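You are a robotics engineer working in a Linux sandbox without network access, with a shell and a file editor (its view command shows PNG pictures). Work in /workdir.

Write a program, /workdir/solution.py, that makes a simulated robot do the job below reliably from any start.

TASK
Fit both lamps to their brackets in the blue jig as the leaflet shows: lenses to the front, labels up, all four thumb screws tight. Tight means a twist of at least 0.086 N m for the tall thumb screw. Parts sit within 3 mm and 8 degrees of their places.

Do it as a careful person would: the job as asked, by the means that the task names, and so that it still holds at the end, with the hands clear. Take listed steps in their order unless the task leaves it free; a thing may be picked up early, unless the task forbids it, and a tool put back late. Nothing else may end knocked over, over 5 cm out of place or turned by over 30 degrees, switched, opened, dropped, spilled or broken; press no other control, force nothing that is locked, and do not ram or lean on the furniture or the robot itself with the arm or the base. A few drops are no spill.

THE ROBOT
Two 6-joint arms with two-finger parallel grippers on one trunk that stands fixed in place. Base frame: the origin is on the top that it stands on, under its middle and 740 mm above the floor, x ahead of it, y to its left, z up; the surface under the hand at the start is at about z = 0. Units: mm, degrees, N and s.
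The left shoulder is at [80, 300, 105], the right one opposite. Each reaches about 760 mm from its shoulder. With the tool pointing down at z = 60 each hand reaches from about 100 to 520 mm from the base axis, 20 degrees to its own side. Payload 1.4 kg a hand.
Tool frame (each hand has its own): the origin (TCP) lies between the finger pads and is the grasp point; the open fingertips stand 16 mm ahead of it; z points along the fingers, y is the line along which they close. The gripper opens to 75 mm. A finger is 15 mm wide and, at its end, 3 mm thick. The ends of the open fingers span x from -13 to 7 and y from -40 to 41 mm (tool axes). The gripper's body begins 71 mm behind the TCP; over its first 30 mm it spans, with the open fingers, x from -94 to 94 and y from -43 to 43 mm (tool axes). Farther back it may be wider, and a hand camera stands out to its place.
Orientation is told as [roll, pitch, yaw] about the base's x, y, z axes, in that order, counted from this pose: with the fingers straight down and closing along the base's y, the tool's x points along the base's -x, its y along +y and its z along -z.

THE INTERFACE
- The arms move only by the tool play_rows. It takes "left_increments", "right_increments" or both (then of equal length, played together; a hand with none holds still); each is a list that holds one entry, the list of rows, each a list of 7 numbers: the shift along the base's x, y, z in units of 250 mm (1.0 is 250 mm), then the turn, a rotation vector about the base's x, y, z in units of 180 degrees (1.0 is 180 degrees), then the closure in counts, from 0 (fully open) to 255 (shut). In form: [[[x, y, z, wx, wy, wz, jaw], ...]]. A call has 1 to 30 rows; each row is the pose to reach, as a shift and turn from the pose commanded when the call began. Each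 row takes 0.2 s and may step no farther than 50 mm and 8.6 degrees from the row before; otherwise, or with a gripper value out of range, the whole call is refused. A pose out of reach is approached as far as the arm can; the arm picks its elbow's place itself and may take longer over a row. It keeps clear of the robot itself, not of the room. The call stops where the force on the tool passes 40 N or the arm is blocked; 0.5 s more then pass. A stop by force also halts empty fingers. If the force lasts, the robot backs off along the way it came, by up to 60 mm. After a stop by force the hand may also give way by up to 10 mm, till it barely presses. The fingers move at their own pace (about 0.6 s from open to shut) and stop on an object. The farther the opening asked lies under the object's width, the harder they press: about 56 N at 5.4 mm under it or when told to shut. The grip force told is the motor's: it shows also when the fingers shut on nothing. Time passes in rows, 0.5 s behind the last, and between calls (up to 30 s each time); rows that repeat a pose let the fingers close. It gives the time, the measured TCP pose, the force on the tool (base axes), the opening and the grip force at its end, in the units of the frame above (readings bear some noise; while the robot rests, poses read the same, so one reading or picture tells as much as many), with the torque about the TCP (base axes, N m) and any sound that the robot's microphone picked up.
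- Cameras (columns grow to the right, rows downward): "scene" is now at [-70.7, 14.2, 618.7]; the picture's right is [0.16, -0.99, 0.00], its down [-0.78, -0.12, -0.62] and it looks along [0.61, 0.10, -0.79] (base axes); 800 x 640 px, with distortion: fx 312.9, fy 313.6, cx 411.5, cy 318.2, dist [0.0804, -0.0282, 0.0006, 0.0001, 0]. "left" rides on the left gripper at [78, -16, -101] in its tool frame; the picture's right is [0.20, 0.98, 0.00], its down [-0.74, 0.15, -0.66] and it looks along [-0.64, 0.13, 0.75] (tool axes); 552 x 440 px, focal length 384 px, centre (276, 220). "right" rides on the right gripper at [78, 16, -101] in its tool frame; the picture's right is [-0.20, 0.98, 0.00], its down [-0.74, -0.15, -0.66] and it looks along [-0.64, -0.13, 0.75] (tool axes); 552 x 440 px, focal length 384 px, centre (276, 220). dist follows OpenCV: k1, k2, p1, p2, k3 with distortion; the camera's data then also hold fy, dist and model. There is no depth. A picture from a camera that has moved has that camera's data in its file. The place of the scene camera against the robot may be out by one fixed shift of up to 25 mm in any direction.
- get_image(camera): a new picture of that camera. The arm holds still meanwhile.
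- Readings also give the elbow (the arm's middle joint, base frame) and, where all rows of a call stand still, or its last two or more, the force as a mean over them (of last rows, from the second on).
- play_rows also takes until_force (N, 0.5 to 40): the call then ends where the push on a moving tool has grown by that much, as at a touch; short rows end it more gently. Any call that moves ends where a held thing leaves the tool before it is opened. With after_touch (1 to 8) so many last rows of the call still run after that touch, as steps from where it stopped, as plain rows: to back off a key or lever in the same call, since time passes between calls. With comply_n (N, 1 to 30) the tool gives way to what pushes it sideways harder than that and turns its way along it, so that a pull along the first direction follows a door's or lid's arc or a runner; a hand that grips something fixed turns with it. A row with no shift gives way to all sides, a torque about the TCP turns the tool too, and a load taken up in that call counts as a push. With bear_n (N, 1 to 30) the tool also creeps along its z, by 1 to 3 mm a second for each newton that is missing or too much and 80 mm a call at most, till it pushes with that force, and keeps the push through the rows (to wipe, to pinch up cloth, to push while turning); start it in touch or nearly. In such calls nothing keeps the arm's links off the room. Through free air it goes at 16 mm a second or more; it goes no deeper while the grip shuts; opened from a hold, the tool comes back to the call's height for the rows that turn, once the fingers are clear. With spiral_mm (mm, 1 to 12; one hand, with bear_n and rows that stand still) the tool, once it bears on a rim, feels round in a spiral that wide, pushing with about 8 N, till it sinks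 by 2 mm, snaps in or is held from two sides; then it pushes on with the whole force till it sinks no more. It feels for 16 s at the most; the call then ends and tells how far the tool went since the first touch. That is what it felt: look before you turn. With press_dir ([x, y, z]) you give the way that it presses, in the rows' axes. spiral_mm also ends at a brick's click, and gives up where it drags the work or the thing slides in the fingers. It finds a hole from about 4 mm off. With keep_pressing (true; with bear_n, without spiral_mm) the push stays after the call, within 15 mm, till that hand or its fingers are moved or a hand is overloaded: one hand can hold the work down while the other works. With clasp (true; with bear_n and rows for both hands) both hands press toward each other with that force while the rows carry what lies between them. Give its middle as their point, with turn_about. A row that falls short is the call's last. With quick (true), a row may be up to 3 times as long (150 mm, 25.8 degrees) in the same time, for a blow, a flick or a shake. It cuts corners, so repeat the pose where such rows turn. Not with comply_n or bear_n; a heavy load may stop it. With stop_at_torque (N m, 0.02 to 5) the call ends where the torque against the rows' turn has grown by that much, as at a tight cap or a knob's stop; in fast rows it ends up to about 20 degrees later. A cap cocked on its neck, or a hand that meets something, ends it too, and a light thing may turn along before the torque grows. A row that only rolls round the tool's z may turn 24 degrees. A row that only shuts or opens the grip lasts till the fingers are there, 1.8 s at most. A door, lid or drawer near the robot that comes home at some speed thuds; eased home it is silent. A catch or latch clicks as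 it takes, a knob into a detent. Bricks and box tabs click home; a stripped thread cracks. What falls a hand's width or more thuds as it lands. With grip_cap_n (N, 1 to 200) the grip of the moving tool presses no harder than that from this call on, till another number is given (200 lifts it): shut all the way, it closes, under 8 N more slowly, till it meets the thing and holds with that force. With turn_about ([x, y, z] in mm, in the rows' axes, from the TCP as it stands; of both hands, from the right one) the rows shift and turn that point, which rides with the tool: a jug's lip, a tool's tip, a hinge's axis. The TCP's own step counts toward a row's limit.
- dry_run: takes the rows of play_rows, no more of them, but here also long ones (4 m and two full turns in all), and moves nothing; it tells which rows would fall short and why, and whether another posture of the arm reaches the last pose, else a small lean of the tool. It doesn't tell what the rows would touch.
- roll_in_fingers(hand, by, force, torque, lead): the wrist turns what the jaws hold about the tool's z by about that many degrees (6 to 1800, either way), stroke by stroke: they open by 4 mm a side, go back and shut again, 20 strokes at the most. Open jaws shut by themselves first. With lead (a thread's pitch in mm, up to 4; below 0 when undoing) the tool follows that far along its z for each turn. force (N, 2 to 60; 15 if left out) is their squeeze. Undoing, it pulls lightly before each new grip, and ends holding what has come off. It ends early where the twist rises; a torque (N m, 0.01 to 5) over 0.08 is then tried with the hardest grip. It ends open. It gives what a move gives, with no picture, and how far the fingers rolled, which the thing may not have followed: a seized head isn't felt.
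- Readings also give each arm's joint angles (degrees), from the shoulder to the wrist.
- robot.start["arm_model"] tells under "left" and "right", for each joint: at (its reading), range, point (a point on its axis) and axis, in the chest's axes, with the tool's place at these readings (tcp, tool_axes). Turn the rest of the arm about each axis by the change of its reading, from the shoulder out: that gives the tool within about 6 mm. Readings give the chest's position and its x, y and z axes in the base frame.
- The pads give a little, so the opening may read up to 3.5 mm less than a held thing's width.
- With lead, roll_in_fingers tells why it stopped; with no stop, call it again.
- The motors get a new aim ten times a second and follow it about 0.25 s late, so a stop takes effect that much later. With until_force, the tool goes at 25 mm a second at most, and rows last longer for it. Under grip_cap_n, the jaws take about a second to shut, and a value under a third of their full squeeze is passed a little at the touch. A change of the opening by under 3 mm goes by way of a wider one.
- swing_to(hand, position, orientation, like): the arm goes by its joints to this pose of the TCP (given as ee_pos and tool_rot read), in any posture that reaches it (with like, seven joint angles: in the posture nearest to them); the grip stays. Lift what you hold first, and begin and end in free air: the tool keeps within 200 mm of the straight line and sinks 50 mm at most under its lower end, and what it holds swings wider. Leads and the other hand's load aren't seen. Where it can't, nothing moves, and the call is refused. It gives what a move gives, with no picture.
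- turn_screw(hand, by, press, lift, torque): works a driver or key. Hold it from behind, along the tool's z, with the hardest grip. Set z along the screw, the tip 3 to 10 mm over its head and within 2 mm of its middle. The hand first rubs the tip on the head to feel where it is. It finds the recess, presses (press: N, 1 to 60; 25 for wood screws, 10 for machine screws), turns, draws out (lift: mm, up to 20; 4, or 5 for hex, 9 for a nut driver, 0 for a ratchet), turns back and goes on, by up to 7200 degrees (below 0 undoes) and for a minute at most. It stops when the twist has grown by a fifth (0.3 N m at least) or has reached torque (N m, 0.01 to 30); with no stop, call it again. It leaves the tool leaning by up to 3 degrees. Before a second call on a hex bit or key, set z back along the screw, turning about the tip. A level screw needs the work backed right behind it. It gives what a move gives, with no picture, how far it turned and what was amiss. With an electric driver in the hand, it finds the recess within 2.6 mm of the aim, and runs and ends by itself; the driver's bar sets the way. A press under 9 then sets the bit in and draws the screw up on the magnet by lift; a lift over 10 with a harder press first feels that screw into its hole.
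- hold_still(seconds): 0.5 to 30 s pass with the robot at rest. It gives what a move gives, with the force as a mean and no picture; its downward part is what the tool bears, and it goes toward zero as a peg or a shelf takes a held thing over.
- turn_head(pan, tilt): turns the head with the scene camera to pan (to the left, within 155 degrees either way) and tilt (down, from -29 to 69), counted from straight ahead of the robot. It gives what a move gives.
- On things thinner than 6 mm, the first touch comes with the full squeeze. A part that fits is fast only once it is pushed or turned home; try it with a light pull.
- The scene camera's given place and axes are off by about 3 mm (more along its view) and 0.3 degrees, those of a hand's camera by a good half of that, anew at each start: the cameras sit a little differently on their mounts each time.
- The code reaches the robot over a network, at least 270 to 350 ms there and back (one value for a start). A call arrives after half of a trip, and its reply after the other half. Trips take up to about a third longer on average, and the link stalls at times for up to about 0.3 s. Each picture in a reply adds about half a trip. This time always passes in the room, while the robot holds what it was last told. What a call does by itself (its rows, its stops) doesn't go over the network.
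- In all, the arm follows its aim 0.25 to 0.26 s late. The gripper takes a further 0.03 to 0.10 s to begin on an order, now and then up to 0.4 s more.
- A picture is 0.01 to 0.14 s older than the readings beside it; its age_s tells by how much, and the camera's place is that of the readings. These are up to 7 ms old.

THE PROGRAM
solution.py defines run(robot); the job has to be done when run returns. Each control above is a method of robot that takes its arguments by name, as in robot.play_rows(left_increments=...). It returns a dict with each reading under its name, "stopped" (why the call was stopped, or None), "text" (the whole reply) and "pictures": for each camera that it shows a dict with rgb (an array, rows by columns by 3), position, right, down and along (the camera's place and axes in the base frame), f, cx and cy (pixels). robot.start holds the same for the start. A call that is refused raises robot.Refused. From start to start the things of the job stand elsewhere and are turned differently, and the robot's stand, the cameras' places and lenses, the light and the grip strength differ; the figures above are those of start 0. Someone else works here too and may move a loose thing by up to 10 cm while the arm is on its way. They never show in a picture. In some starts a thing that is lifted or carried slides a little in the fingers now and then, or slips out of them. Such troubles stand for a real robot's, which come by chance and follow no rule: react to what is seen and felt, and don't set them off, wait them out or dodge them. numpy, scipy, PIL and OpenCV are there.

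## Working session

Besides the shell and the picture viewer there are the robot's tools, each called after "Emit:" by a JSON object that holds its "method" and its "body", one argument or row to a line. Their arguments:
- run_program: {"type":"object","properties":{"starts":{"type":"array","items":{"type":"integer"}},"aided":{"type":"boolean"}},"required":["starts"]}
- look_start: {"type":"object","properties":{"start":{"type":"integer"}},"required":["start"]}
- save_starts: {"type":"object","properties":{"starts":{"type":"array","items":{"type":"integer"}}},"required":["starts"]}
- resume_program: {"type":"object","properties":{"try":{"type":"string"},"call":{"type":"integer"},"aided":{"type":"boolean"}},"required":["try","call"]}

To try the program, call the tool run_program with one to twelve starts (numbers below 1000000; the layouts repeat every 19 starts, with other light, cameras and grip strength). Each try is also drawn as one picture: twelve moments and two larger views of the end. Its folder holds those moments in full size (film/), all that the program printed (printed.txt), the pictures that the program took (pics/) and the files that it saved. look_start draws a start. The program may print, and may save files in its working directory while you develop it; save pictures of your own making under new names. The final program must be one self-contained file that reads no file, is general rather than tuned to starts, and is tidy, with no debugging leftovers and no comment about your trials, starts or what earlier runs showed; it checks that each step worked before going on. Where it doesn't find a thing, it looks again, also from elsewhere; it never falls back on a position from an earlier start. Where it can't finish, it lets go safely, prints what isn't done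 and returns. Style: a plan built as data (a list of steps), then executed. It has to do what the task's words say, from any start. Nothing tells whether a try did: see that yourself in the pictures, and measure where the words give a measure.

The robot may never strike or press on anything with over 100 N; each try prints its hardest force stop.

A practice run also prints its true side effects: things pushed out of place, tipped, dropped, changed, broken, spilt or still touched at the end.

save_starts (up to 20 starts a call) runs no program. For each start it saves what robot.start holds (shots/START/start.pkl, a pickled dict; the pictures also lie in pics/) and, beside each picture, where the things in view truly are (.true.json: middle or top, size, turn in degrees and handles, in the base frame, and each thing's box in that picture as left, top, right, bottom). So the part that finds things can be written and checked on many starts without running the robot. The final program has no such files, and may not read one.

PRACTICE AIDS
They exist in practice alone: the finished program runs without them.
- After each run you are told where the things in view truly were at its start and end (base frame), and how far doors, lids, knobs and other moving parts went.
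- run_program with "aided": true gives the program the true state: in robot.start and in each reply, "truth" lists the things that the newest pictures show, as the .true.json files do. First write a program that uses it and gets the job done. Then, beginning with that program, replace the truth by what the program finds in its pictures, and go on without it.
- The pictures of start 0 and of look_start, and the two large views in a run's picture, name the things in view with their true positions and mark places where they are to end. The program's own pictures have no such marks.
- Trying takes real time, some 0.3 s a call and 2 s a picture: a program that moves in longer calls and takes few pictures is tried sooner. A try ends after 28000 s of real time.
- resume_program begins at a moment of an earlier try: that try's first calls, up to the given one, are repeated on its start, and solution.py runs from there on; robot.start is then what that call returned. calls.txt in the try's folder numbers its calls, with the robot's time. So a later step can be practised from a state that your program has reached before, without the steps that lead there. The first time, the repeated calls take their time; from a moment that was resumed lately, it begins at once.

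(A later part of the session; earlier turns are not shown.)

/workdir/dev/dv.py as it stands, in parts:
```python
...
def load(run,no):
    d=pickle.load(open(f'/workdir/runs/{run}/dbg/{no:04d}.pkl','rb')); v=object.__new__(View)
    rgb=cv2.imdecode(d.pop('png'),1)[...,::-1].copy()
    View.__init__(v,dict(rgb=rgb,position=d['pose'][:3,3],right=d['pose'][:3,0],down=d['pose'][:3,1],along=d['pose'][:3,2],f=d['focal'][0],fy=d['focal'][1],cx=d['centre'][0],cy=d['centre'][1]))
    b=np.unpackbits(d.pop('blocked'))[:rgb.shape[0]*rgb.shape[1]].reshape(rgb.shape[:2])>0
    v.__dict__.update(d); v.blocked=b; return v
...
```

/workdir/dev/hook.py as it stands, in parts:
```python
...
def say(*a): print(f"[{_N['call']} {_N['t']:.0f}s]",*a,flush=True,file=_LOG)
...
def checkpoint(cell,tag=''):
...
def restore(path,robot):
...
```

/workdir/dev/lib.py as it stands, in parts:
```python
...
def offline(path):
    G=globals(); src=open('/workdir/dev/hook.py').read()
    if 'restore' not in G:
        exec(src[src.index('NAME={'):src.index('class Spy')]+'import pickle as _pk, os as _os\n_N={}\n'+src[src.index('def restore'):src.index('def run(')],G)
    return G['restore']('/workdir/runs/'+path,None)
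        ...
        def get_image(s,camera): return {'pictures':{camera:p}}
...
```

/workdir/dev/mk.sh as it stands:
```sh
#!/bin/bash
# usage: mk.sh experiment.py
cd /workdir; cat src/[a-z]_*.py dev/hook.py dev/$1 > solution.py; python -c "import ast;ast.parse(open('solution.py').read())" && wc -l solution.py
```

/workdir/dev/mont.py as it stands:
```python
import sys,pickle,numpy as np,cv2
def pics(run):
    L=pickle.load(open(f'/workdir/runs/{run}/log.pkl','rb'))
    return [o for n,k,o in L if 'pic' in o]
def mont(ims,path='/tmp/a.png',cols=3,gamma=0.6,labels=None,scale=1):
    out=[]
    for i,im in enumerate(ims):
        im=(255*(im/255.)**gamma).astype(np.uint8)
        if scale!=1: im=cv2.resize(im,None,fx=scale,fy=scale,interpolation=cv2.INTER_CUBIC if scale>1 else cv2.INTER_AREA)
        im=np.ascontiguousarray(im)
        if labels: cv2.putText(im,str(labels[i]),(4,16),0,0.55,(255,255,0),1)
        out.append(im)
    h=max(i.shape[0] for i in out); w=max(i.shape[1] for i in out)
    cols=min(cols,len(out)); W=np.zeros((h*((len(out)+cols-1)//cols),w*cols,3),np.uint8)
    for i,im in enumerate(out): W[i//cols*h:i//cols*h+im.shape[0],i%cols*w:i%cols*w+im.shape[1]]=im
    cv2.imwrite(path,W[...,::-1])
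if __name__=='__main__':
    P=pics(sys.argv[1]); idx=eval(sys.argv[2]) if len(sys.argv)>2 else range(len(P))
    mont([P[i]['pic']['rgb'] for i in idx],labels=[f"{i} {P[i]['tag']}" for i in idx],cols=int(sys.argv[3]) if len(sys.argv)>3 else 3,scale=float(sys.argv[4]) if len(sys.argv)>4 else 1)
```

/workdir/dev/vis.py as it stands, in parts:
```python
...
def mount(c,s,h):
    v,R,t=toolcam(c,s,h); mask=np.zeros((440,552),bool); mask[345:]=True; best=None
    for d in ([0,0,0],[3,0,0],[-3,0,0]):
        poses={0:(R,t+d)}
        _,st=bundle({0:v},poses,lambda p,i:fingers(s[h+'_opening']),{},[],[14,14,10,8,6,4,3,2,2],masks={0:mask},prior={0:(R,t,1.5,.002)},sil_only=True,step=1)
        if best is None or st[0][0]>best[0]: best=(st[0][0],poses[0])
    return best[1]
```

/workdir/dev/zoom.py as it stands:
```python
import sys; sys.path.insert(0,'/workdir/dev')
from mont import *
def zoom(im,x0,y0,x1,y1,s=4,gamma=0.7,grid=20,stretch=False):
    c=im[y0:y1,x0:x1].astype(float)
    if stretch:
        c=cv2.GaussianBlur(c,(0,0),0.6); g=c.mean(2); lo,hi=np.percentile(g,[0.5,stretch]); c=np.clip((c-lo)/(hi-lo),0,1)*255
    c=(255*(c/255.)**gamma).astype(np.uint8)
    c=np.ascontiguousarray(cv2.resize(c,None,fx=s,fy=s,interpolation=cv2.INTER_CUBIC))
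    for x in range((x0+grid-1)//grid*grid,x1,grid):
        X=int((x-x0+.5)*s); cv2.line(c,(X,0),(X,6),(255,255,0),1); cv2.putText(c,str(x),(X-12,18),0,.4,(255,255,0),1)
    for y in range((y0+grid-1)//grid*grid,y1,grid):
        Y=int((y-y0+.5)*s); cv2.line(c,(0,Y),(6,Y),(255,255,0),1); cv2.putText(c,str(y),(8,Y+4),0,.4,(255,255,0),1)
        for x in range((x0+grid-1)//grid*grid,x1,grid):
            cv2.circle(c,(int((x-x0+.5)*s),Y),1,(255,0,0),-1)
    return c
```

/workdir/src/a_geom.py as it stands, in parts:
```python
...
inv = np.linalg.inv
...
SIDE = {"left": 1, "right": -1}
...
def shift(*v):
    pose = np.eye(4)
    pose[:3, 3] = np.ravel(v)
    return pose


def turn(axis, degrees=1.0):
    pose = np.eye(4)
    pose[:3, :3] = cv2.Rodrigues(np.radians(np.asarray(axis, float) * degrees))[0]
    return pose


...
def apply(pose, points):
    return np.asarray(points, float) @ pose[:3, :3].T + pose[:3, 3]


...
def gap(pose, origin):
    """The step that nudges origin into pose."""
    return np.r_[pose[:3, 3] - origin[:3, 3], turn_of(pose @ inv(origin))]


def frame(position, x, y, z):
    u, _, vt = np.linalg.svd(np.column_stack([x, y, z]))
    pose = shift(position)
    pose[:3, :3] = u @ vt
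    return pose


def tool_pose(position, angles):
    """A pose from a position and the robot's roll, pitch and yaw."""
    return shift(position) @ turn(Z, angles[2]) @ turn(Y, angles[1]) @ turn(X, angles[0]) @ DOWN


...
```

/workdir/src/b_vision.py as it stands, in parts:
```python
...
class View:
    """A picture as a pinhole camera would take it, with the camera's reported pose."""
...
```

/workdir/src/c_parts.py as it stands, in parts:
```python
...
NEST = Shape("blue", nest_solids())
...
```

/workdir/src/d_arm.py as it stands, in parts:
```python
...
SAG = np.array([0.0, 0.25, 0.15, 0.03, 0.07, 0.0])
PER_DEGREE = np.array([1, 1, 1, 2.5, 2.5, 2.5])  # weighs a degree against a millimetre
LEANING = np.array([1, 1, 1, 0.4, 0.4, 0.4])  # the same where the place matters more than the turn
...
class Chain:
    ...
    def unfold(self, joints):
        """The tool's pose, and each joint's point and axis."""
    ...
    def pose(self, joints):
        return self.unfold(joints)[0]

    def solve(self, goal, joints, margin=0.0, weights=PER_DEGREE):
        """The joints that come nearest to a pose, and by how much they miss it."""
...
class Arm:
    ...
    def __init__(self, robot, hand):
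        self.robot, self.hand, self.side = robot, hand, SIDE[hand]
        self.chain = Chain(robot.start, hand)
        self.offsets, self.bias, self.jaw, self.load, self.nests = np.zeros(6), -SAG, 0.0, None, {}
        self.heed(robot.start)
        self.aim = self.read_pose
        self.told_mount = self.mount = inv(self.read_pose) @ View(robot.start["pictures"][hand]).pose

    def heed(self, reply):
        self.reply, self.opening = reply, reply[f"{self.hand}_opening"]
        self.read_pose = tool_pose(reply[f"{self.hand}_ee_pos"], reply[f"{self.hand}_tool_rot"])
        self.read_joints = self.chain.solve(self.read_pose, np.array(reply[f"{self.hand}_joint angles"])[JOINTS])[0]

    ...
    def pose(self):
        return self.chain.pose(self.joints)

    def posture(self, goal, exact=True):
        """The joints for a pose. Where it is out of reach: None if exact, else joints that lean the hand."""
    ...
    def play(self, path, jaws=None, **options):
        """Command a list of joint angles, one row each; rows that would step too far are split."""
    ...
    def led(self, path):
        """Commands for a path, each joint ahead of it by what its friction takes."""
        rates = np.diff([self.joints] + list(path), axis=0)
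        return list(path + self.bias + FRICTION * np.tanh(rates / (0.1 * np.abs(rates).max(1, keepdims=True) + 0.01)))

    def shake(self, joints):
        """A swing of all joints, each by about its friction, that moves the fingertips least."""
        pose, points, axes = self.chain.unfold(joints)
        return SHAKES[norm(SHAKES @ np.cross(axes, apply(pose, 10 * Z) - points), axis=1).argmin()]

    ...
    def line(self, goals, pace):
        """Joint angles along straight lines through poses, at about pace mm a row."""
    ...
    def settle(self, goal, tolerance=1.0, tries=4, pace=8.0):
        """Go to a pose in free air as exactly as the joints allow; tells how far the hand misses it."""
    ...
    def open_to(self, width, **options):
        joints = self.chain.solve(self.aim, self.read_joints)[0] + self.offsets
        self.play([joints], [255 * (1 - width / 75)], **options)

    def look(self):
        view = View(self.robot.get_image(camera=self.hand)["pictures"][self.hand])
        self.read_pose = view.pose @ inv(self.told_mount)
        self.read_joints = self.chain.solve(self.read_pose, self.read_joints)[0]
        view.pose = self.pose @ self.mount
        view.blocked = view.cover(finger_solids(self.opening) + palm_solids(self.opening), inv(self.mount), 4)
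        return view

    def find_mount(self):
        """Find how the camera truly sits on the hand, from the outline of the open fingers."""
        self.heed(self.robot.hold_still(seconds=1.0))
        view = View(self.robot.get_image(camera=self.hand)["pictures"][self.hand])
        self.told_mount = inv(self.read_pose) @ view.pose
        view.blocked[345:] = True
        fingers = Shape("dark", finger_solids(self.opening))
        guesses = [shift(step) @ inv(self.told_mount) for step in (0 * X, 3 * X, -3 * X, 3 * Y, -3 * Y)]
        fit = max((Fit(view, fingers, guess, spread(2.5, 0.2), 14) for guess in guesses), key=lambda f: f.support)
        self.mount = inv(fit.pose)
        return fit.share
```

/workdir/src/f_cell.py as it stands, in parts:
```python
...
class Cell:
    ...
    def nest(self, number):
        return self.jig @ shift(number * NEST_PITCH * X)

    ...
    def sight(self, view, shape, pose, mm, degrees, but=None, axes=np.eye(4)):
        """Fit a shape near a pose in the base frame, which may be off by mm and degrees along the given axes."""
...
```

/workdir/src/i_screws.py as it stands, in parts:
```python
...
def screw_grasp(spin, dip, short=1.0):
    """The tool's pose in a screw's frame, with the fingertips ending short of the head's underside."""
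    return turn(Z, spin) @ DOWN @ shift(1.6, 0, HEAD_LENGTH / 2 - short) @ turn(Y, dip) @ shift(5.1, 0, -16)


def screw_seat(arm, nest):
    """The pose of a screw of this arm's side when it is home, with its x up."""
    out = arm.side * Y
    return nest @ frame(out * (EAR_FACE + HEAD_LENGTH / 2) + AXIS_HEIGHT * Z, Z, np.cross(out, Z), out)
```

```bash
cd /workdir; python - <<'E'
import sys; sys.path.insert(0,'dev')
from lib import *
import os
for r in ('011_start0','011_start2','011_start6','011_start11'):
    cell=offline(r+'/ck/'+sorted(os.listdir(f'runs/{r}/ck'))[0])
    for a in cell.arms.values(): print(r,a.hand,a.mount[:3,3],a.told_mount[:3,3],gap(a.mount,a.told_mount)[3:],a.offsets)
for n in range(19):
    s=pickle.load(open(f'shots/{n}/start.pkl','rb'))
    print(n,*[gap(inv(tool_pose(s[h+'_ee_pos'],s[h+'_tool_rot']))@View(s['pictures'][h]).pose,cell.arms[h].told_mount)[3:] for h in SIDE],*[(inv(tool_pose(s[h+'_ee_pos'],s[h+'_tool_rot']))@View(s['pictures'][h]).pose)[:3,3] for h in SIDE],s['pictures']['left']['f'])
E
```

```text
011_start0 left [  77.    -15.18 -101.79] [  77.57  -16.18 -100.72] [ 0.19 -0.08 -0.11] [ 0.4   0.08  0.41  1.92  2.2  -1.25]
011_start0 right [  76.09   14.42 -100.7 ] [  77.99   15.39 -101.33] [-0.23 -0.09  0.08] [0.35 0.46 0.2  1.48 0.64 0.67]
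011_start2 left [  77.11  -16.48 -103.15] [  77.71  -15.81 -100.65] [ 0.05  0.03 -0.06] [ 0.39  0.4  -0.05  1.37  0.9  -3.  ]
011_start2 right [ 74.02  18.24 -98.61] [  77.82   14.75 -101.06] [-0.25  0.03  0.04] [-1.32  0.28  0.22  1.88 -1.84  3.55]
011_start6 left [ 75.47 -14.29 -97.76] [  78.53  -16.17 -101.01] [ 0.07  0.08 -0.1 ] [ 1.41  0.44 -0.5  -0.87  2.11  0.86]
011_start6 right [  76.59   18.15 -102.03] [  76.84   16.95 -100.72] [-0.16 -0.02  0.  ] [-0.48  0.5   0.31  0.89  1.14 -1.45]
011_start11 left [ 77.91 -16.1  -99.56] [  78.02  -15.75 -100.87] [ 0.2   0.07 -0.04] [ 0.9   0.04 -0.32 -2.07  1.05 -1.76]
011_start11 right [  77.4    16.82 -100.63] [  77.04   15.85 -100.71] [-0.07 -0.08  0.02] [-0.46  0.05  0.39 -0.77  0.82  3.59]
0 [ 0.    0.18 -0.01] [-0.03  0.1  -0.08] [  77.64  -15.61 -100.78] [  78.24   15.76 -101.25] 383.5
1 [ 0.02 -0.01 -0.04] [ 0.02 -0.04 -0.1 ] [  77.46  -15.65 -100.86] [  78.59   16.57 -101.34] 383.5
2 [ 0.08  0.06 -0.02] [-0.01  0.07 -0.02] [  77.76  -15.68 -100.89] [  78.59   15.79 -101.43] 383.5
3 [0.14 0.05 0.1 ] [ 0.09 -0.04  0.05] [  78.22  -15.96 -100.83] [  77.5    15.49 -101.23] 383.5
4 [0.08 0.18 0.02] [ 0.02  0.08 -0.  ] [  77.76  -16.27 -100.97] [  77.     15.77 -101.27] 383.5
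5 [0.08 0.08 0.17] [ 0.15 -0.04  0.06] [  77.8   -15.48 -100.86] [  78.82   15.87 -101.45] 383.5
6 [0.02 0.06 0.04] [ 0.03  0.02 -0.04] [  78.2   -16.64 -100.86] [  76.67   15.92 -101.36] 383.5
7 [ 0.03 -0.02  0.12] [ 0.03 -0.07  0.1 ] [  77.55  -16.38 -100.84] [  77.34   16.77 -101.16] 383.5
8 [0.08 0.04 0.03] [ 0.05 -0.02 -0.02] [  77.68  -15.63 -100.98] [  78.44   15.86 -101.24] 383.5
9 [0.07 0.01 0.11] [-0.03 -0.07  0.07] [  77.32  -16.49 -100.82] [  77.05   16.42 -101.32] 383.5
10 [-0.06  0.09 -0.  ] [-0.02  0.03 -0.06] [  78.23  -15.95 -101.04] [  77.43   15.29 -101.53] 383.5
11 [0.06 0.01 0.04] [-0.    0.02 -0.06] [  78.07  -16.02 -100.91] [  76.92   15.24 -101.18] 383.5
12 [0.04 0.07 0.  ] [ 0.01 -0.   -0.06] [  76.81  -15.86 -101.03] [  78.32   16.83 -101.23] 383.5
13 [0.07 0.03 0.12] [ 0.05 -0.    0.02] [  77.64  -15.45 -100.83] [  78.44   15.87 -101.48] 383.5
14 [0.02 0.06 0.09] [-0.02 -0.03  0.04] [  77.64  -15.66 -100.78] [  78.45   15.8  -101.57] 383.5
15 [-0.02  0.04 -0.13] [ 0.02 -0.07 -0.13] [  77.33  -16.09 -100.61] [  78.27   16.82 -101.32] 383.5
16 [0.05 0.06 0.01] [-0.   -0.04 -0.04] [  77.76  -15.38 -101.03] [  78.82   16.11 -100.99] 383.5
17 [ 0.09  0.1  -0.02] [ 0.07  0.06 -0.03] [  77.67  -16.32 -100.81] [  77.37   15.64 -101.28] 383.5
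18 [-0.07  0.    0.08] [-0.06 -0.03  0.03] [  77.16  -16.05 -100.56] [  77.49   16.99 -101.14] 383.5
```

```bash
cd /workdir; python - <<'E'
import re
p='src/d_arm.py'; s=open(p).read()
s=s.replace('''PER_DEGREE =''','''CAMERA = np.array([77.7, -15.9, -100.9])  # the left camera's place in its tool frame; the right one mirrors it
PER_DEGREE =''',1)
s=s.replace('''        self.told_mount = self.mount = inv(self.read_pose) @ View(robot.start["pictures"][hand]).pose
''','''        self.match_camera(View(robot.start["pictures"][hand]))
        self.mount = self.told_mount
''')
s=s.replace('''    def look(self):
        view = View(self.robot.get_image(camera=self.hand)["pictures"][self.hand])
        self.read_pose = view.pose @ inv(self.told_mount)
''','''    def match_camera(self, view):
        """Note how a picture's pose follows from the tool's: by the mount, and by a shift in the base frame."""
        self.told_mount = inv(self.read_pose) @ view.pose
        self.told_mount[:3, 3] = CAMERA * [1, self.side, 1]
        self.told_shift = (view.pose - self.read_pose @ self.told_mount)[:3, 3]

    def look(self):
        view = View(self.robot.get_image(camera=self.hand)["pictures"][self.hand])
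        self.read_pose = shift(-self.told_shift) @ view.pose @ inv(self.told_mount)
''')
s=s.replace('''        self.told_mount = inv(self.read_pose) @ view.pose
        view.blocked[345:]''','''        self.match_camera(view)
        view.blocked[345:]''')
open(p,'w').write(s)
E
python - <<'E'
import sys; sys.path.insert(0,'dev')
from lib import *
cell=offline('018_start6/ck/0175.pkl'); arm=cell.right; th=arm.load
for nestxy in ((299,20),(435,20),(299,-80),(435,-80),(299,120),(435,120)):
  for dip in (15,25,35,45):
    out=[]
    for arm in (cell.left,cell.right):
        S=screw_seat(arm,shift(*nestxy,62)); ok=[]
        for s in range(-130,131,5):
            q=arm.posture(S@screw_grasp(s,dip))
            if q is not None and not(q[2]>140 and q[1]<-35) and q[2]<160: ok.append(s)
        out.append((ok[0],ok[-1],len(ok)*5-5) if ok else None)
    print(nestxy,dip,out)
arm=cell.right
for s in (-30,0,30):
    q=arm.posture(screw_seat(arm,cell.nest(0))@screw_grasp(s,33)); T,P,A=arm.chain.unfold(q); J=np.radians(np.cross(A,apply(T,10*Z)-P)); print(s,q,'\n',J.T,arm.shake(q),arm.shake(q)@J)
E
```

```text
(299, 20) 15 [(-35, 60, 95), (-70, 40, 110)]
(299, 20) 25 [(-40, 60, 100), (-75, 45, 120)]
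(299, 20) 35 [(-45, 50, 95), (-60, 55, 115)]
(299, 20) 45 [(-55, 40, 95), (-45, 60, 105)]
(435, 20) 15 [(-90, 55, 145), (-60, 90, 150)]
(435, 20) 25 [(-85, 35, 120), (-45, 90, 135)]
(435, 20) 35 [(-85, 25, 110), (-30, 85, 115)]
(435, 20) 45 [(-85, 15, 100), (-20, 85, 105)]
(299, -80) 15 [(-65, 95, 160), (-45, 40, 85)]
(299, -80) 25 [(-70, 75, 145), (-40, 40, 80)]
(299, -80) 35 [(-75, 70, 145), (-35, 30, 65)]
(299, -80) 45 [(-85, 50, 135), (-30, 30, 60)]
(435, -80) 15 [(-95, 75, 170), (-25, 90, 115)]
(435, -80) 25 [(-90, 60, 150), (-20, 85, 105)]
(435, -80) 35 [(-90, 35, 125), (-15, 85, 100)]
(435, -80) 45 [(-90, 20, 110), (-15, 75, 90)]
(299, 120) 15 [(-5, 15, 20), (-100, 85, 185)]
(299, 120) 25 [(-45, 20, 65), (-95, 85, 180)]
(299, 120) 35 [(-30, 25, 55), (-75, 85, 160)]
(299, 120) 45 [(-25, 20, 45), (-55, 85, 140)]
(435, 120) 15 [(-90, 5, 95), (-100, 100, 200)]
(435, 120) 25 [(-85, 10, 95), (-70, 95, 165)]
(435, 120) 35 [(-80, 10, 90), (-35, 95, 130)]
(435, 120) 45 [(-70, 10, 80), (-15, 95, 110)]
-30 [ 25.24  12.22 107.89  45.13  29.2  -38.66] 
 [[-4.69  0.01 -4.07 -2.95  1.38 -0.67]
 [ 4.19  0.   -1.92 -1.39 -1.47  0.01]
 [ 0.   -5.44 -4.46 -0.24 -2.37  0.38]] [ 0.55 -1.25  1.1  -1.    0.9  -0.7 ] [-2.4   0.25 -0.28]
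0 [ 31.12  -6.25 126.64  20.42  44.65 -41.1 ] 
 [[-4.68  0.   -3.92 -2.84  2.3  -0.77]
 [ 4.21  0.   -2.37 -1.72 -1.56  0.01]
 [ 0.   -5.68 -6.18 -1.96 -1.42 -0.  ]] [ 0.55 -1.25  1.1  -1.    0.9  -0.7 ] [-1.44  0.02  0.98]
30 [ 39.87 -19.9  145.43  -3.48  62.75 -50.54] 
 [[-4.68  0.01 -3.32 -2.07  2.5  -0.67]
 [ 4.24  0.   -2.77 -1.73 -1.83  0.01]
 [ 0.   -5.9  -7.47 -3.39 -0.47 -0.39]] [ 0.55 -1.25  1.1  -1.    0.9  -0.7 ] [-1.45 -0.65  2.39]
```

```bash
cd /workdir; cat > dev/x10.py <<'E'
def rematch(robot,arm):
    arm.heed(robot.hold_still(seconds=1.0)); arm.match_camera(View(robot.get_image(camera=arm.hand)["pictures"][arm.hand]))
def shaky(arm,path,size):
    path=np.array(path); n=len(path)+len(path)%2
    path=np.vstack([path,[path[-1]]*(n-len(path)+4)])
    sizes=np.r_[np.full(len(path)-4,size),np.linspace(size,1.4,4)]*(-1)**np.arange(len(path))
    arm.play(list(path+arm.bias+sizes[:,None]*arm.shake(path[-1]))+[path[-1]+arm.bias])
def main(robot):
    cell=restore('/workdir/runs/018_start6/ck/0175.pkl',robot); arm=cell.right; th=arm.load
    rematch(robot,arm); say(arm.told_shift)
    th.pose=th.pose@shift(-0.6,-0.6,0); say(th.pose[:3,3]); arm.bias=-SAG
    nest=cell.nest(0); spin=10
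    def goal(d,up=0,side=0): return screw_seat(arm,nest)@shift(up,side,d)@turn(Z,spin)@inv(th.pose)
    def off(tag):
        a=(inv(screw_seat(arm,nest))@arm.pose@th.pose)[:3,3]
        T=robot.get_image(camera='right')['truth']; T={t['name'].split()[-1]:t for t in T if abs(t['centre'][0]-300)<50 and abs(t['centre'][1]-20)<90}
        c=np.array(T['screw']['centre'])-[299,20,108]
        say('R',tag,a,'true',[c[2],-c[0],-c[1]-38.5],T['screw']['tilt'],'bracket',T['bracket']['centre'],T['bracket']['tilt'],'lamp',T['lamp']['centre'],'F',arm.reply['right_wrist_force'])
    arm.settle(goal(13),tries=2)
    for k in range(6):
        v=arm.look(); nest=cell.sight(v,NEST,cell.nest(0),2.5,.7).place; off('look')
        if k%2==0:
            arm.settle(goal(10.5),tolerance=.7,tries=3); off('near')
            b=arm.bias.copy(); shaky(arm,arm.line([goal(3.5)],1.0),2.6); off('pushed')
        else:
            arm.settle(goal(10.5,2),tolerance=1.5,tries=2); off('above')
            shaky(arm,arm.line([goal(6,2),goal(5,0),goal(3.5,-2)],.7),2.6); off('swept')
        checkpoint(cell)
        arm.settle(goal(13),tries=1)
E
dev/mk.sh x10.py
```

```text
1220 solution.py
```

Emit:
{"method": "resume_program", "body": {
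  "try": "018_start6",
  "call": 175,
  "aided": true
}}

```text
start 6: the program ran to its end; ended at 556 s after 57 calls; force stops 0; side effects: wb screw1l is still touched; picture: runs/020_start6/film.png
truly, at the start (base frame, mm): steel lamp bracket middle [204.0, 114.0, 28.0], turned -30.0 degrees; taped spot lamp middle [398.0, 157.0, 33.0], turned -49.0 degrees; steel lamp bracket middle [295.0, 261.0, 28.0], turned -60.0 degrees; taped spot lamp middle [433.0, 304.0, 33.0], turned -97.0 degrees; tall thumb screw middle [204.0, -250.0, 17.0], turned -74.0 degrees; tall thumb screw middle [190.0, -202.0, 17.0], turned -74.0 degrees; tall thumb screw middle [177.0, -154.0, 17.0], turned -74.0 degrees; tall thumb screw middle [380.0, -156.0, 9.0], turned -161.0 degrees; leaflet middle [616.0, 135.0, 133.0], turned -92.0 degrees; screw holder middle [183.0, -178.0, 8.0], turned -74.0 degrees
truly, at the end (base frame, mm): steel lamp bracket middle [435.0, 20.0, 90.0], turned 90.0 degrees; taped spot lamp middle [441.0, 21.0, 108.0], turned -90.0 degrees; steel lamp bracket middle [299.0, 20.0, 90.0], turned -90.0 degrees; taped spot lamp middle [305.0, 20.0, 108.0], turned -90.0 degrees; tall thumb screw middle [204.0, -251.0, 17.0], turned -74.0 degrees; tall thumb screw middle [191.0, -202.0, 17.0], turned -74.0 degrees; tall thumb screw middle [307.0, -38.0, 106.0], turned 26.0 degrees; screw holder middle [184.0, -178.0, 8.0], turned -74.0 degrees; white tray middle [57.0, 745.0, 13.0], turned -90.0 degrees; leaflet middle [616.0, 135.0, 133.0], turned -92.0 degrees
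```

```bash
cd /workdir; grep -v "play" runs/020_start6/log.txt | cut -c1-250
```

```text
[177 417s] [ 0.73 -0.35  0.17]
[177 417s] [-5.06  0.2  12.  ]
[179 425s]   settle right 2 calls [ 0.17 -0.07 -0.39 -0.01  0.15 -0.14] bias [ 0.12 -0.21 -0.16 -0.17 -0.02  0.05]
[180 425s]   sight NEST share 0.86 n 113 at [300.22  16.45  61.38] moved [-1.85  1.23 -0.16  0.45  0.04  0.23]
[181 425s] R look [ 0.11 -1.58 13.8 ] true [np.float64(1.0), np.float64(-1.0), np.float64(13.5)] 90 bracket [299.0, 20.0, 90.0] 0 lamp [305.0, 20.0, 108.0] F [1.9, -0.3, 0.1]
[184 437s]   settle right 3 calls [-0.32  0.22  0.55  0.   -0.03  0.08] bias [ 0.09 -0.22 -0.1  -0.21 -0.    0.1 ]
[185 437s] R near [ 0.55  0.34 10.28] true [np.float64(1.0), np.float64(-0.0), np.float64(10.5)] 90 bracket [299.0, 20.0, 90.0] 0 lamp [305.0, 20.0, 108.0] F [0.8, -0.6, 0.1]
[187 443s] R pushed [ 0.04 -0.52  3.72] true [np.float64(0.0), np.float64(-1.0), np.float64(3.5)] 90 bracket [299.0, 20.0, 90.0] 0 lamp [305.0, 20.0, 109.0] F [-0.5, 0.9, -1.4]
[187 443s] checkpoint 
[188 447s]   settle right 1 calls [-0.91  4.41  1.85  0.82 -0.22  0.68] bias [-0.15 -0.32 -0.13  0.37  0.27 -0.11]
[189 447s]   sight NEST share 0.91 n 123 at [301.51  15.77  61.5 ] moved [-0.56  0.55 -0.04  0.72  0.1  -0.09]
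[190 447s] R look [2.14 2.13 7.37] true [np.float64(3.0), np.float64(2.0), np.float64(6.5)] 91 bracket [297.0, 18.0, 95.0] 6 lamp [301.0, 16.0, 113.0] F [0.7, 3.1, -2.9]
[192 455s]   settle right 2 calls [-2.31  2.23  0.44  0.4   0.17  0.77] bias [-0.38 -0.42 -0.27  0.7   1.13 -0.27]
[193 455s] R above [2.5  2.53 8.29] true [np.float64(3.0), np.float64(3.0), np.float64(7.5)] 92 bracket [296.0, 17.0, 96.0] 7 lamp [300.0, 16.0, 114.0] F [-0.3, 3.9, -1.5]
[196 465s] R swept [-0.23  0.39  3.87] true [np.float64(1.0), np.float64(1.0), np.float64(3.5)] 92 bracket [299.0, 20.0, 90.0] 0 lamp [303.0, 20.0, 111.0] F [0.6, 0.5, 0.0]
[196 465s] checkpoint 
[197 469s]   settle right 1 calls [-1.3   3.05  2.18  0.8  -0.04  0.96] bias [-0.44 -0.51 -0.19  0.9   1.66 -0.22]
[198 469s]   sight NEST share 0.89 n 114 at [302.19  14.8   61.16] moved [ 0.13 -0.42 -0.38  0.51 -0.01 -0.02]
[199 469s] R look [2.43 2.25 9.04] true [np.float64(3.0), np.float64(2.0), np.float64(8.5)] 93 bracket [297.0, 16.0, 97.0] 7 lamp [300.0, 15.0, 115.0] F [0.0, 3.7, -1.8]
[202 481s]   settle right 3 calls [-0.87  1.02  0.45  0.11 -0.17  0.2 ] bias [-0.66 -0.39 -0.24  1.15  1.97 -0.25]
[203 481s] R near [0.47 0.92 9.49] true [np.float64(1.0), np.float64(1.0), np.float64(8.5)] 94 bracket [299.0, 16.0, 96.0] 7 lamp [302.0, 14.0, 113.0] F [-0.2, 4.2, -2.2]
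[205 486s] R pushed [-0.8   0.84  7.49] true [np.float64(0.0), np.float64(1.0), np.float64(7.5)] 93 bracket [299.0, 17.0, 94.0] 5 lamp [303.0, 16.0, 111.0] F [0.0, 0.0, 0.7]
[205 486s] checkpoint 
[206 491s]   settle right 1 calls [-0.14  1.96  1.88  0.38 -0.33  0.36] bias [-0.77 -0.38 -0.19  1.34  2.08 -0.26]
[207 491s]   sight NEST share 0.91 n 112 at [302.7   14.82  60.77] moved [ 0.63 -0.4  -0.77  0.47  0.1  -0.2 ]
[208 491s] R look [ 2.5   0.54 10.83] true [np.float64(3.0), np.float64(1.0), np.float64(10.5)] 95 bracket [299.0, 15.0, 99.0] 8 lamp [302.0, 13.0, 116.0] F [-0.9, 4.9, -1.8]
[209 496s]   settle right 1 calls [-0.29 -0.42  0.1  -0.01 -0.12  0.13] bias [-0.74 -0.32 -0.22  1.27  2.13 -0.14]
[210 496s] R above [ 2.1   0.31 10.93] true [np.float64(3.0), np.float64(-0.0), np.float64(10.5)] 95 bracket [299.0, 15.0, 99.0] 8 lamp [303.0, 13.0, 116.0] F [1.0, 5.2, -2.0]
[213 505s] R swept [-1.95  1.46  7.58] true [np.float64(-1.0), np.float64(1.0), np.float64(7.5)] 95 bracket [299.0, 17.0, 93.0] 5 lamp [303.0, 16.0, 112.0] F [-0.6, 1.1, 1.5]
[213 505s] checkpoint 
[214 510s]   settle right 1 calls [-1.48  1.01  0.94  0.31  0.28  0.44] bias [-0.75 -0.33 -0.16  1.17  2.42 -0.15]
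[215 510s]   sight NEST share 0.92 n 115 at [302.64  14.56  60.67] moved [ 0.57 -0.65 -0.87  0.32 -0.02 -0.19]
[216 510s] R look [ 0.88  1.59 12.01] true [np.float64(2.0), np.float64(2.0), np.float64(11.5)] 97 bracket [298.0, 14.0, 99.0] 10 lamp [301.0, 12.0, 116.0] F [-0.1, 4.3, -1.5]
[219 521s]   settle right 3 calls [-0.9  -1.16 -0.85 -0.29  0.38 -0.1 ] bias [-0.7  -0.27 -0.18  0.5   2.29 -0.11]
[220 521s] R near [-0.91  0.87 11.69] true [np.float64(0.0), np.float64(1.0), np.float64(10.5)] 97 bracket [299.0, 15.0, 97.0] 10 lamp [303.0, 12.0, 114.0] F [0.4, 3.9, -2.2]
[222 528s] R pushed [-2.45  1.02  8.18] true [np.float64(-1.0), np.float64(1.0), np.float64(8.5)] 96 bracket [299.0, 17.0, 94.0] 6 lamp [303.0, 15.0, 112.0] F [-0.4, -0.7, 0.7]
[222 528s] checkpoint 
[223 532s]   settle right 1 calls [ 1.28  0.47  1.54  0.14 -0.36 -0.18] bias [-0.71 -0.22 -0.14  0.65  2.19 -0.18]
[224 532s]   sight NEST share 0.87 n 108 at [302.29  15.    60.92] moved [ 0.22 -0.22 -0.62  0.56  0.09 -0.12]
[225 532s] R look [ 1.4  -1.46 12.75] true [np.float64(2.0), np.float64(-1.0), np.float64(11.5)] 97 bracket [300.0, 14.0, 100.0] 11 lamp [305.0, 11.0, 117.0] F [-1.1, 2.8, -1.3]
[227 540s]   settle right 2 calls [-0.01 -1.67 -1.94 -0.41  0.25 -0.36] bias [-0.59 -0.17 -0.34  0.48  1.82 -0.17]
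[228 540s] R above [-0.02 -0.09 12.2 ] true [np.float64(1.0), np.float64(-0.0), np.float64(11.5)] 97 bracket [299.0, 14.0, 98.0] 10 lamp [304.0, 11.0, 115.0] F [0.3, 2.1, -1.7]
[231 552s] R swept [-2.48 -0.81  6.34] true [np.float64(-1.0), np.float64(-1.0), np.float64(5.5)] 98 bracket [299.0, 18.0, 94.0] 5 lamp [305.0, 17.0, 112.0] F [-1.0, 0.3, -0.1]
[231 552s] checkpoint 
[232 556s]   settle right 1 calls [ 6.33 -6.16 -1.89 -1.38 -0.48 -2.01] bias [-0.29 -0.14 -0.23  0.16  0.81 -0.12]
```

```bash
cd /workdir; cat > dev/x11.py <<'E'
def main(robot):
    cell=restore('/workdir/runs/020_start6/ck/0187.pkl',robot); arm=cell.right; th=arm.load
    nest=shift(-1.2,0.8,-0.3)@cell.nest(0); S=screw_seat(arm,nest); arm.bias=-SAG
    def goal(spin,d): return S@shift(0,0,d)@turn(Z,spin)@inv(th.pose)
    def off(tag):
        a=(inv(S)@arm.pose@th.pose)[:3,3]
        T=robot.get_image(camera='right')['truth']; T={t['name'].split()[-1]:t for t in T if abs(t['centre'][0]-300)<50 and abs(t['centre'][1]-20)<90}
        c=np.array(T['screw']['centre'])-[299,20,108]
        say('R',tag,a,'true',np.array([c[2],-c[0],-c[1]-38.5]),T['screw']['tilt'],T['screw']['foot_top_z'],'bracket',np.array(T['bracket']['centre'])-[299,20,90],T['bracket']['tilt'],'lamp',np.array(T['lamp']['centre'])-[305,20,108],T['lamp']['tilt'],'F',arm.reply['right_wrist_force'],arm.reply['right_ft_torque'],arm.opening,arm.reply['right_gripper_force'])
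        return -c[1]-38.5
    J=lambda w:255*(1-w/75)
    def arc(a,b,d,step):
        q=arm.joints; out=[]
        for s in np.linspace(a,b,int(abs(a-b)/step)+2)[1:]:
            q=arm.chain.solve(goal(s,d),q,3,LEANING)[0]; out.append(q)
        return np.array(out)
    c=arm.led(arc(10,-40,3.5,7.5)); arm.play(c+c[-1:]); d=off('first')
    arm.open_to(31); d=off('open')
    for k in range(24):
        c=arm.led(arc(-40,45,d+.5,7.5)); arm.play(c+c[-1:])
        if k<3: off('back')
        arm.open_to(19)
        if k<3: off('shut')
        c=arm.led(arc(45,-40,d,7.5)); arm.play(c+c[-1:])
        off('turned')
        arm.open_to(31); d=off(f'open {k}')
        if k%4==3: checkpoint(cell)
E
dev/mk.sh x11.py
```

```text
1218 solution.py
```

Emit:
{"method": "resume_program", "body": {
  "try": "020_start6",
  "call": 187,
  "aided": true
}}

```text
start 6: the program ran to its end; ended at 719 s after 154 calls; force stops 0; side effects: none; picture: runs/021_start6/film.png
truly, at the start (base frame, mm): steel lamp bracket middle [204.0, 114.0, 28.0], turned -30.0 degrees; taped spot lamp middle [398.0, 157.0, 33.0], turned -49.0 degrees; steel lamp bracket middle [295.0, 261.0, 28.0], turned -60.0 degrees; taped spot lamp middle [433.0, 304.0, 33.0], turned -97.0 degrees; tall thumb screw middle [204.0, -250.0, 17.0], turned -74.0 degrees; tall thumb screw middle [190.0, -202.0, 17.0], turned -74.0 degrees; tall thumb screw middle [177.0, -154.0, 17.0], turned -74.0 degrees; tall thumb screw middle [380.0, -156.0, 9.0], turned -161.0 degrees; leaflet middle [616.0, 135.0, 133.0], turned -92.0 degrees; screw holder middle [183.0, -178.0, 8.0], turned -74.0 degrees
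truly, at the end (base frame, mm): steel lamp bracket middle [435.0, 20.0, 90.0], turned 90.0 degrees; taped spot lamp middle [441.0, 21.0, 108.0], turned -90.0 degrees; steel lamp bracket middle [299.0, 20.0, 90.0], turned -90.0 degrees; taped spot lamp middle [305.0, 19.0, 108.0], turned -90.0 degrees; tall thumb screw middle [204.0, -251.0, 17.0], turned -74.0 degrees; tall thumb screw middle [191.0, -202.0, 17.0], turned -74.0 degrees; tall thumb screw middle [299.0, -19.0, 108.0], turned 0.0 degrees; tall thumb screw middle [380.0, -156.0, 9.0], turned -161.0 degrees; screw holder middle [184.0, -178.0, 8.0], turned -74.0 degrees; white tray middle [57.0, 745.0, 13.0], turned -90.0 degrees; leaflet middle [616.0, 135.0, 133.0], turned -92.0 degrees
```

```bash
cd /workdir; grep -v "play" runs/021_start6/log.txt | cut -c1-250
```

```text
[189 446s] R first [-2.9   0.57  4.63] true [ 0.  -1.   3.5] 91 [93.0, 123.0] bracket [0. 0. 0.] 0 lamp [0. 0. 0.] 90 F [-6.2, 0.8, -1.5] [-0.09, -0.07, -0.03] 19.6 52.7
[191 448s] R open [-0.92  1.08  3.94] true [ 0.  -1.   2.5] 90 [93.0, 123.0] bracket [0. 0. 0.] 0 lamp [0. 0. 0.] 90 F [-5.4, 0.8, -1.3] [-0.1, -0.07, 0.01] 30.7 0.0
[193 452s] R back [ 3.18 -0.5   4.01] true [0.  1.  3.5] 90 [93.0, 123.0] bracket [0. 0. 0.] 0 lamp [0. 0. 0.] 90 F [3.1, 1.4, 1.7] [-0.07, 0.12, 0.03] 30.7 0.1
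[195 453s] R shut [ 3.29 -0.38  4.  ] true [ 1.  -1.   2.5] 89 [94.0, 124.0] bracket [0. 0. 1.] 0 lamp [0. 0. 0.] 90 F [2.0, 0.7, 1.4] [-0.02, 0.1, 0.03] 20.4 8.4
[197 457s] R turned [-1.92  0.85  3.88] true [ 1.  -1.   1.5] 90 [95.0, 123.0] bracket [1. 1. 1.] 1 lamp [1. 1. 1.] 93 F [-5.7, 0.7, -0.4] [-0.07, -0.08, -0.02] 20.0 7.6
[199 459s] R open 0 [-0.85  0.66  3.64] true [ 0.  -0.   2.5] 90 [94.0, 122.0] bracket [0. 0. 0.] 0 lamp [0. 0. 0.] 90 F [-5.5, -0.5, -0.5] [-0.06, -0.08, 0.0] 31.1 0.1
[201 463s] R back [1.37 0.16 5.02] true [0.  1.  3.5] 90 [94.0, 122.0] bracket [0. 0. 0.] 0 lamp [0. 0. 0.] 90 F [3.6, 0.8, 1.3] [-0.05, 0.16, 0.0] 31.1 0.1
[203 466s] R shut [ 2.52 -0.4   5.04] true [ 1.  -1.   3.5] 89 [95.0, 123.0] bracket [0. 0. 0.] 0 lamp [0. 0. 0.] 90 F [4.2, 1.3, 0.8] [0.0, 0.15, -0.01] 20.0 10.4
[205 470s] R turned [-2.23  0.84  4.28] true [ 0.  -1.   1.5] 90 [95.0, 122.0] bracket [0. 1. 1.] 1 lamp [0. 1. 0.] 91 F [-5.8, 0.3, 0.4] [-0.07, -0.08, 0.01] 20.0 10.7
[207 472s] R open 1 [-1.67  1.05  4.05] true [ 0.  -0.   2.5] 90 [94.0, 121.0] bracket [0. 0. 0.] 0 lamp [0. 0. 0.] 90 F [-5.3, 0.3, -1.0] [-0.09, -0.08, -0.02] 31.1 0.1
[209 476s] R back [2.1  0.11 3.82] true [0.  1.  2.5] 90 [95.0, 121.0] bracket [0. 0. 0.] 0 lamp [0. 0. 0.] 90 F [4.0, 2.0, 0.9] [-0.05, 0.12, 0.0] 31.1 0.1
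[211 478s] R shut [ 3.5  -0.57  3.53] true [ 2.  -1.   2.5] 88 [96.0, 124.0] bracket [0. 0. 1.] 1 lamp [0. 1. 1.] 90 F [3.4, 1.1, 0.1] [0.06, 0.08, 0.04] 20.4 6.9
[213 482s] R turned [-2.12  0.79  3.89] true [ 1.  -1.   1.5] 90 [96.0, 122.0] bracket [0. 0. 0.] 0 lamp [1. 1. 0.] 91 F [-6.4, -0.2, 0.2] [-0.09, -0.08, -0.02] 20.4 6.6
[215 484s] R open 2 [-1.27  1.18  3.76] true [ 0.  -0.   2.5] 90 [95.0, 121.0] bracket [0. 0. 0.] 0 lamp [0. 1. 0.] 90 F [-4.4, 0.6, -1.5] [-0.09, -0.05, -0.01] 31.1 0.1
[219 493s] R turned [-1.9   0.64  3.66] true [ 0.  -1.   1.5] 90 [96.0, 120.0] bracket [0. 1. 1.] 0 lamp [0. 1. 0.] 90 F [-5.6, 0.5, -0.5] [-0.05, -0.07, 0.01] 20.0 11.1
[221 495s] R open 3 [-1.13  0.55  3.73] true [ 0.  -0.   1.5] 90 [96.0, 120.0] bracket [0. 0. 0.] 0 lamp [0. 0. 0.] 90 F [-5.3, 0.7, -1.4] [-0.06, -0.02, -0.02] 31.1 0.0
[221 495s] checkpoint 
[225 505s] R turned [-2.05  0.48  2.79] true [ 1.  -1.   0.5] 90 [98.0, 120.0] bracket [0. 1. 1.] 1 lamp [1. 1. 1.] 92 F [-6.4, 0.3, 0.5] [-0.1, -0.12, -0.04] 20.0 10.7
[227 506s] R open 4 [-0.98  0.38  2.25] true [ 0.  -0.   2.5] 90 [97.0, 119.0] bracket [0. 0. 0.] 0 lamp [0. 0. 0.] 90 F [-5.1, 0.5, -0.9] [-0.08, -0.07, -0.01] 31.1 0.1
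[231 516s] R turned [-2.32  0.65  3.58] true [ 1.  -1.   0.5] 90 [97.0, 120.0] bracket [1. 1. 1.] 1 lamp [1. 1. 0.] 92 F [-5.6, -0.1, 0.1] [-0.05, -0.08, 0.01] 20.0 6.1
[233 518s] R open 5 [-1.18  0.72  2.93] true [ 0.  -0.   1.5] 90 [96.0, 120.0] bracket [0. 0. 0.] 0 lamp [0. 0. 0.] 90 F [-4.9, 0.0, -1.6] [-0.1, -0.07, -0.01] 31.1 0.1
[237 527s] R turned [-1.78  0.4   2.27] true [ 1.  -1.   0.5] 90 [96.0, 121.0] bracket [0. 1. 1.] 1 lamp [1. 1. 0.] 91 F [-5.1, 0.4, 0.0] [-0.04, -0.1, 0.03] 20.0 6.1
[239 529s] R open 6 [-1.   -0.01  1.42] true [ 0.  -0.   1.5] 90 [95.0, 121.0] bracket [0. 0. 0.] 0 lamp [0. 0. 0.] 90 F [-6.0, 1.1, -1.2] [-0.06, -0.05, -0.04] 31.1 0.0
[243 538s] R turned [-2.24  0.83  2.67] true [ 0.  -0.   0.5] 90 [95.0, 121.0] bracket [0. 0. 0.] 0 lamp [0. 1. 0.] 90 F [-6.5, 0.4, -0.7] [-0.06, -0.06, -0.04] 20.0 12.1
[245 540s] R open 7 [-1.47  0.84  2.63] true [ 0.  -0.   0.5] 90 [95.0, 121.0] bracket [0. 0. 0.] 0 lamp [0. 1. 0.] 90 F [-5.9, 0.3, -1.1] [-0.11, -0.03, -0.04] 31.1 0.0
[245 540s] checkpoint 
[249 549s] R turned [-2.5   0.44  1.78] true [ 1.  -1.   0.5] 90 [95.0, 122.0] bracket [0. 1. 1.] 1 lamp [1. 1. 0.] 91 F [-5.5, 1.3, -0.8] [-0.04, -0.06, -0.06] 20.4 7.3
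[251 551s] R open 8 [-1.66  0.91  1.35] true [ 0.  -0.   1.5] 90 [94.0, 122.0] bracket [0. 0. 0.] 0 lamp [0. 0. 0.] 90 F [-4.1, 1.1, -0.4] [-0.06, -0.05, -0.03] 31.4 0.1
[255 560s] R turned [-1.58  0.51  2.33] true [ 1.  -1.   0.5] 90 [94.0, 123.0] bracket [0. 1. 1.] 1 lamp [1. 1. 1.] 92 F [-4.5, -0.3, -0.6] [-0.02, -0.05, -0.01] 20.0 10.0
[257 563s] R open 9 [-1.59  1.04  1.95] true [ 0.  -0.   1.5] 90 [93.0, 122.0] bracket [0. 0. 0.] 0 lamp [0. 0. 0.] 90 F [-0.9, -0.2, 0.2] [0.02, -0.02, -0.02] 31.1 0.1
[261 572s] R turned [-3.31  1.09  3.58] true [ 0.  -1.   0.5] 90 [94.0, 123.0] bracket [0. 0. 0.] 0 lamp [1. 1. 0.] 91 F [-6.3, 0.6, -0.3] [-0.08, -0.05, -0.03] 20.0 5.8
[263 574s] R open 10 [-0.65 -0.24  2.52] true [ 0.  -0.   0.5] 90 [93.0, 123.0] bracket [0. 0. 0.] 0 lamp [0. 1. 0.] 90 F [-5.4, 0.5, -0.4] [-0.04, -0.06, 0.0] 31.1 0.1
[267 584s] R turned [-2.35  0.65  2.07] true [ 1.  -1.  -0.5] 90 [94.0, 124.0] bracket [0. 1. 1.] 1 lamp [1. 1. 0.] 92 F [-6.0, -0.8, 0.1] [-0.04, -0.08, 0.0] 20.0 7.0
[269 585s] R open 11 [-1.29  0.95  1.54] true [ 0.  -0.   0.5] 90 [93.0, 123.0] bracket [0. 0. 0.] 0 lamp [0. 0. 0.] 90 F [-4.6, 0.1, -1.2] [-0.07, -0.06, -0.02] 31.1 0.0
[269 585s] checkpoint 
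[273 595s] R turned [-2.44  1.04  1.97] true [ 0.  -1.  -0.5] 90 [93.0, 123.0] bracket [0. 1. 1.] 1 lamp [0. 1. 0.] 90 F [-6.5, -1.3, -0.7] [-0.08, -0.11, -0.03] 20.0 10.5
[275 596s] R open 12 [-1.49  1.21  1.63] true [ 0.  -0.   0.5] 90 [93.0, 123.0] bracket [0. 0. 0.] 0 lamp [0. 0. 0.] 90 F [-4.1, 1.3, -0.2] [-0.08, -0.02, 0.0] 31.1 0.1
[279 606s] R turned [-2.44  0.95  2.18] true [ 0.  -1.  -0.5] 90 [94.0, 123.0] bracket [0. 0. 0.] 0 lamp [0. 1. 0.] 91 F [-6.0, 0.4, -0.7] [-0.05, -0.06, -0.01] 20.4 10.9
[281 608s] R open 13 [-1.7   1.24  1.94] true [ 0.  -0.  -0.5] 90 [93.0, 123.0] bracket [0. 0. 0.] 0 lamp [0. 1. 0.] 90 F [-4.8, 0.4, -0.3] [-0.09, -0.06, -0.05] 31.1 0.0
[285 618s] R turned [-1.05 -0.46  0.85] true [ 1.  -2.  -1.5] 90 [95.0, 124.0] bracket [1. 1. 1.] 2 lamp [2. 2. 1.] 94 F [-6.5, 0.4, -0.1] [-0.06, -0.06, -0.04] 20.0 10.4
[287 619s] R open 14 [-0.48 -0.44  0.82] true [ 0.  -0.   0.5] 90 [94.0, 122.0] bracket [0. 0. 0.] 0 lamp [0. 0. 0.] 90 F [-3.2, 0.4, -1.4] [-0.09, 0.02, -0.03] 31.1 0.0
[291 629s] R turned [-1.12 -0.39  1.43] true [ 2.  -3.  -1.5] 90 [96.0, 124.0] bracket [1. 1. 2.] 2 lamp [2. 2. 1.] 96 F [-5.2, 0.7, -0.9] [-0.09, -0.09, -0.04] 20.0 7.1
[293 631s] R open 15 [-1.01 -0.27  1.43] true [ 0.  -0.  -0.5] 90 [95.0, 121.0] bracket [0. 0. 0.] 0 lamp [0. 0. 0.] 90 F [-6.3, 0.1, -0.9] [-0.03, -0.08, -0.02] 31.1 0.1
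[293 631s] checkpoint 
[297 640s] R turned [-2.57  1.05  1.38] true [ 0.  -1.  -0.5] 90 [96.0, 121.0] bracket [0. 1. 1.] 1 lamp [1. 1. 0.] 91 F [-3.9, -0.7, 0.0] [-0.06, -0.07, -0.01] 20.0 11.1
[299 642s] R open 16 [-1.82  0.93  1.04] true [ 0.  -0.   0.5] 90 [95.0, 121.0] bracket [0. 0. 0.] 0 lamp [0. 0. 0.] 90 F [-4.5, -0.5, -1.2] [-0.08, -0.07, 0.02] 31.1 0.0
[303 652s] R turned [-1.44  0.34  1.86] true [ 1.  -1.  -0.5] 89 [97.0, 121.0] bracket [0. 1. 1.] 1 lamp [1. 1. 1.] 92 F [-4.2, -0.9, -0.3] [-0.08, -0.09, 0.02] 20.0 11.2
[305 654s] R open 17 [-0.59  0.54  1.33] true [ 0.  -0.   0.5] 90 [96.0, 120.0] bracket [0. 0. 0.] 0 lamp [0. 0. 0.] 90 F [-5.8, 0.9, -0.6] [-0.05, -0.06, -0.02] 31.1 0.1
[309 663s] R turned [-1.93  1.09  1.68] true [ 2.  -2.  -0.5] 89 [98.0, 121.0] bracket [0. 1. 2.] 1 lamp [1. 1. 1.] 92 F [-5.4, 0.4, 0.3] [-0.08, -0.04, 0.04] 20.0 10.6
[311 664s] R open 18 [-0.98  1.08  1.64] true [ 0.  -0.   0.5] 90 [97.0, 119.0] bracket [0. 0. 0.] 0 lamp [ 0. -1.  0.] 90 F [-5.7, 0.1, -0.5] [-0.07, -0.06, -0.05] 31.1 0.1
[315 673s] R turned [-2.7   1.35  1.48] true [ 2.  -2.  -1.5] 89 [95.0, 125.0] bracket [1. 1. 2.] 2 lamp [2. 1. 1.] 93 F [-6.5, 2.0, 0.4] [-0.06, -0.1, -0.07] 20.0 5.9
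[317 675s] R open 19 [-1.88  0.72  2.06] true [ 0.  -0.  -0.5] 90 [93.0, 123.0] bracket [0. 0. 0.] 1 lamp [0. 0. 0.] 90 F [-1.5, -0.9, -0.8] [-0.08, -0.02, 0.01] 31.1 0.1
[317 675s] checkpoint 
[321 684s] R turned [-4.9   3.49  1.28] true [ 2.  -2.  -1.5] 89 [97.0, 123.0] bracket [1. 1. 2.] 3 lamp [2. 1. 1.] 93 F [-7.8, 0.7, 0.3] [-0.1, -0.23, 0.0] 20.0 9.4
[323 686s] R open 20 [-1.34  0.57  0.67] true [ 0.  -0.  -0.5] 90 [94.0, 122.0] bracket [0. 0. 0.] 1 lamp [0. 0. 0.] 90 F [-5.0, 0.7, 0.0] [-0.06, -0.11, -0.02] 31.1 0.1
[327 695s] R turned [-4.93  3.    0.88] true [ 2.  -2.  -0.5] 89 [97.0, 123.0] bracket [1. 1. 2.] 2 lamp [2. 0. 1.] 93 F [-7.0, 0.7, 0.5] [-0.11, -0.11, -0.04] 20.0 5.9
[329 697s] R open 21 [-2.31  2.02  0.88] true [ 0.  -0.   0.5] 90 [95.0, 122.0] bracket [0. 0. 0.] 1 lamp [ 0. -1.  0.] 90 F [-4.6, 0.1, -0.8] [-0.05, -0.02, -0.01] 31.1 0.1
[333 706s] R turned [-6.51  4.56  2.92] true [ 2.  -2.  -0.5] 89 [97.0, 123.0] bracket [1. 1. 2.] 3 lamp [2. 0. 1.] 93 F [-7.7, 1.9, -0.4] [-0.12, -0.16, -0.09] 20.0 9.7
[335 708s] R open 22 [-3.13  2.03  2.6 ] true [ 0.  -0.   0.5] 90 [95.0, 121.0] bracket [0. 0. 0.] 1 lamp [ 0. -1.  0.] 90 F [-3.7, -0.8, -0.4] [-0.05, -0.08, -0.01] 31.1 0.2
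[339 717s] R turned [-5.3   3.22  1.5 ] true [ 2.  -2.  -0.5] 89 [97.0, 123.0] bracket [1. 1. 2.] 3 lamp [2. 0. 1.] 94 F [-6.8, 1.4, -0.2] [-0.07, -0.13, 0.02] 20.0 6.1
[341 719s] R open 23 [-0.87  0.63  0.36] true [ 0.  -0.   0.5] 90 [95.0, 121.0] bracket [0. 0. 0.] 1 lamp [ 0. -1.  0.] 90 F [-6.2, 0.9, -1.2] [-0.07, -0.07, -0.03] 31.1 0.0
[341 719s] checkpoint 
```

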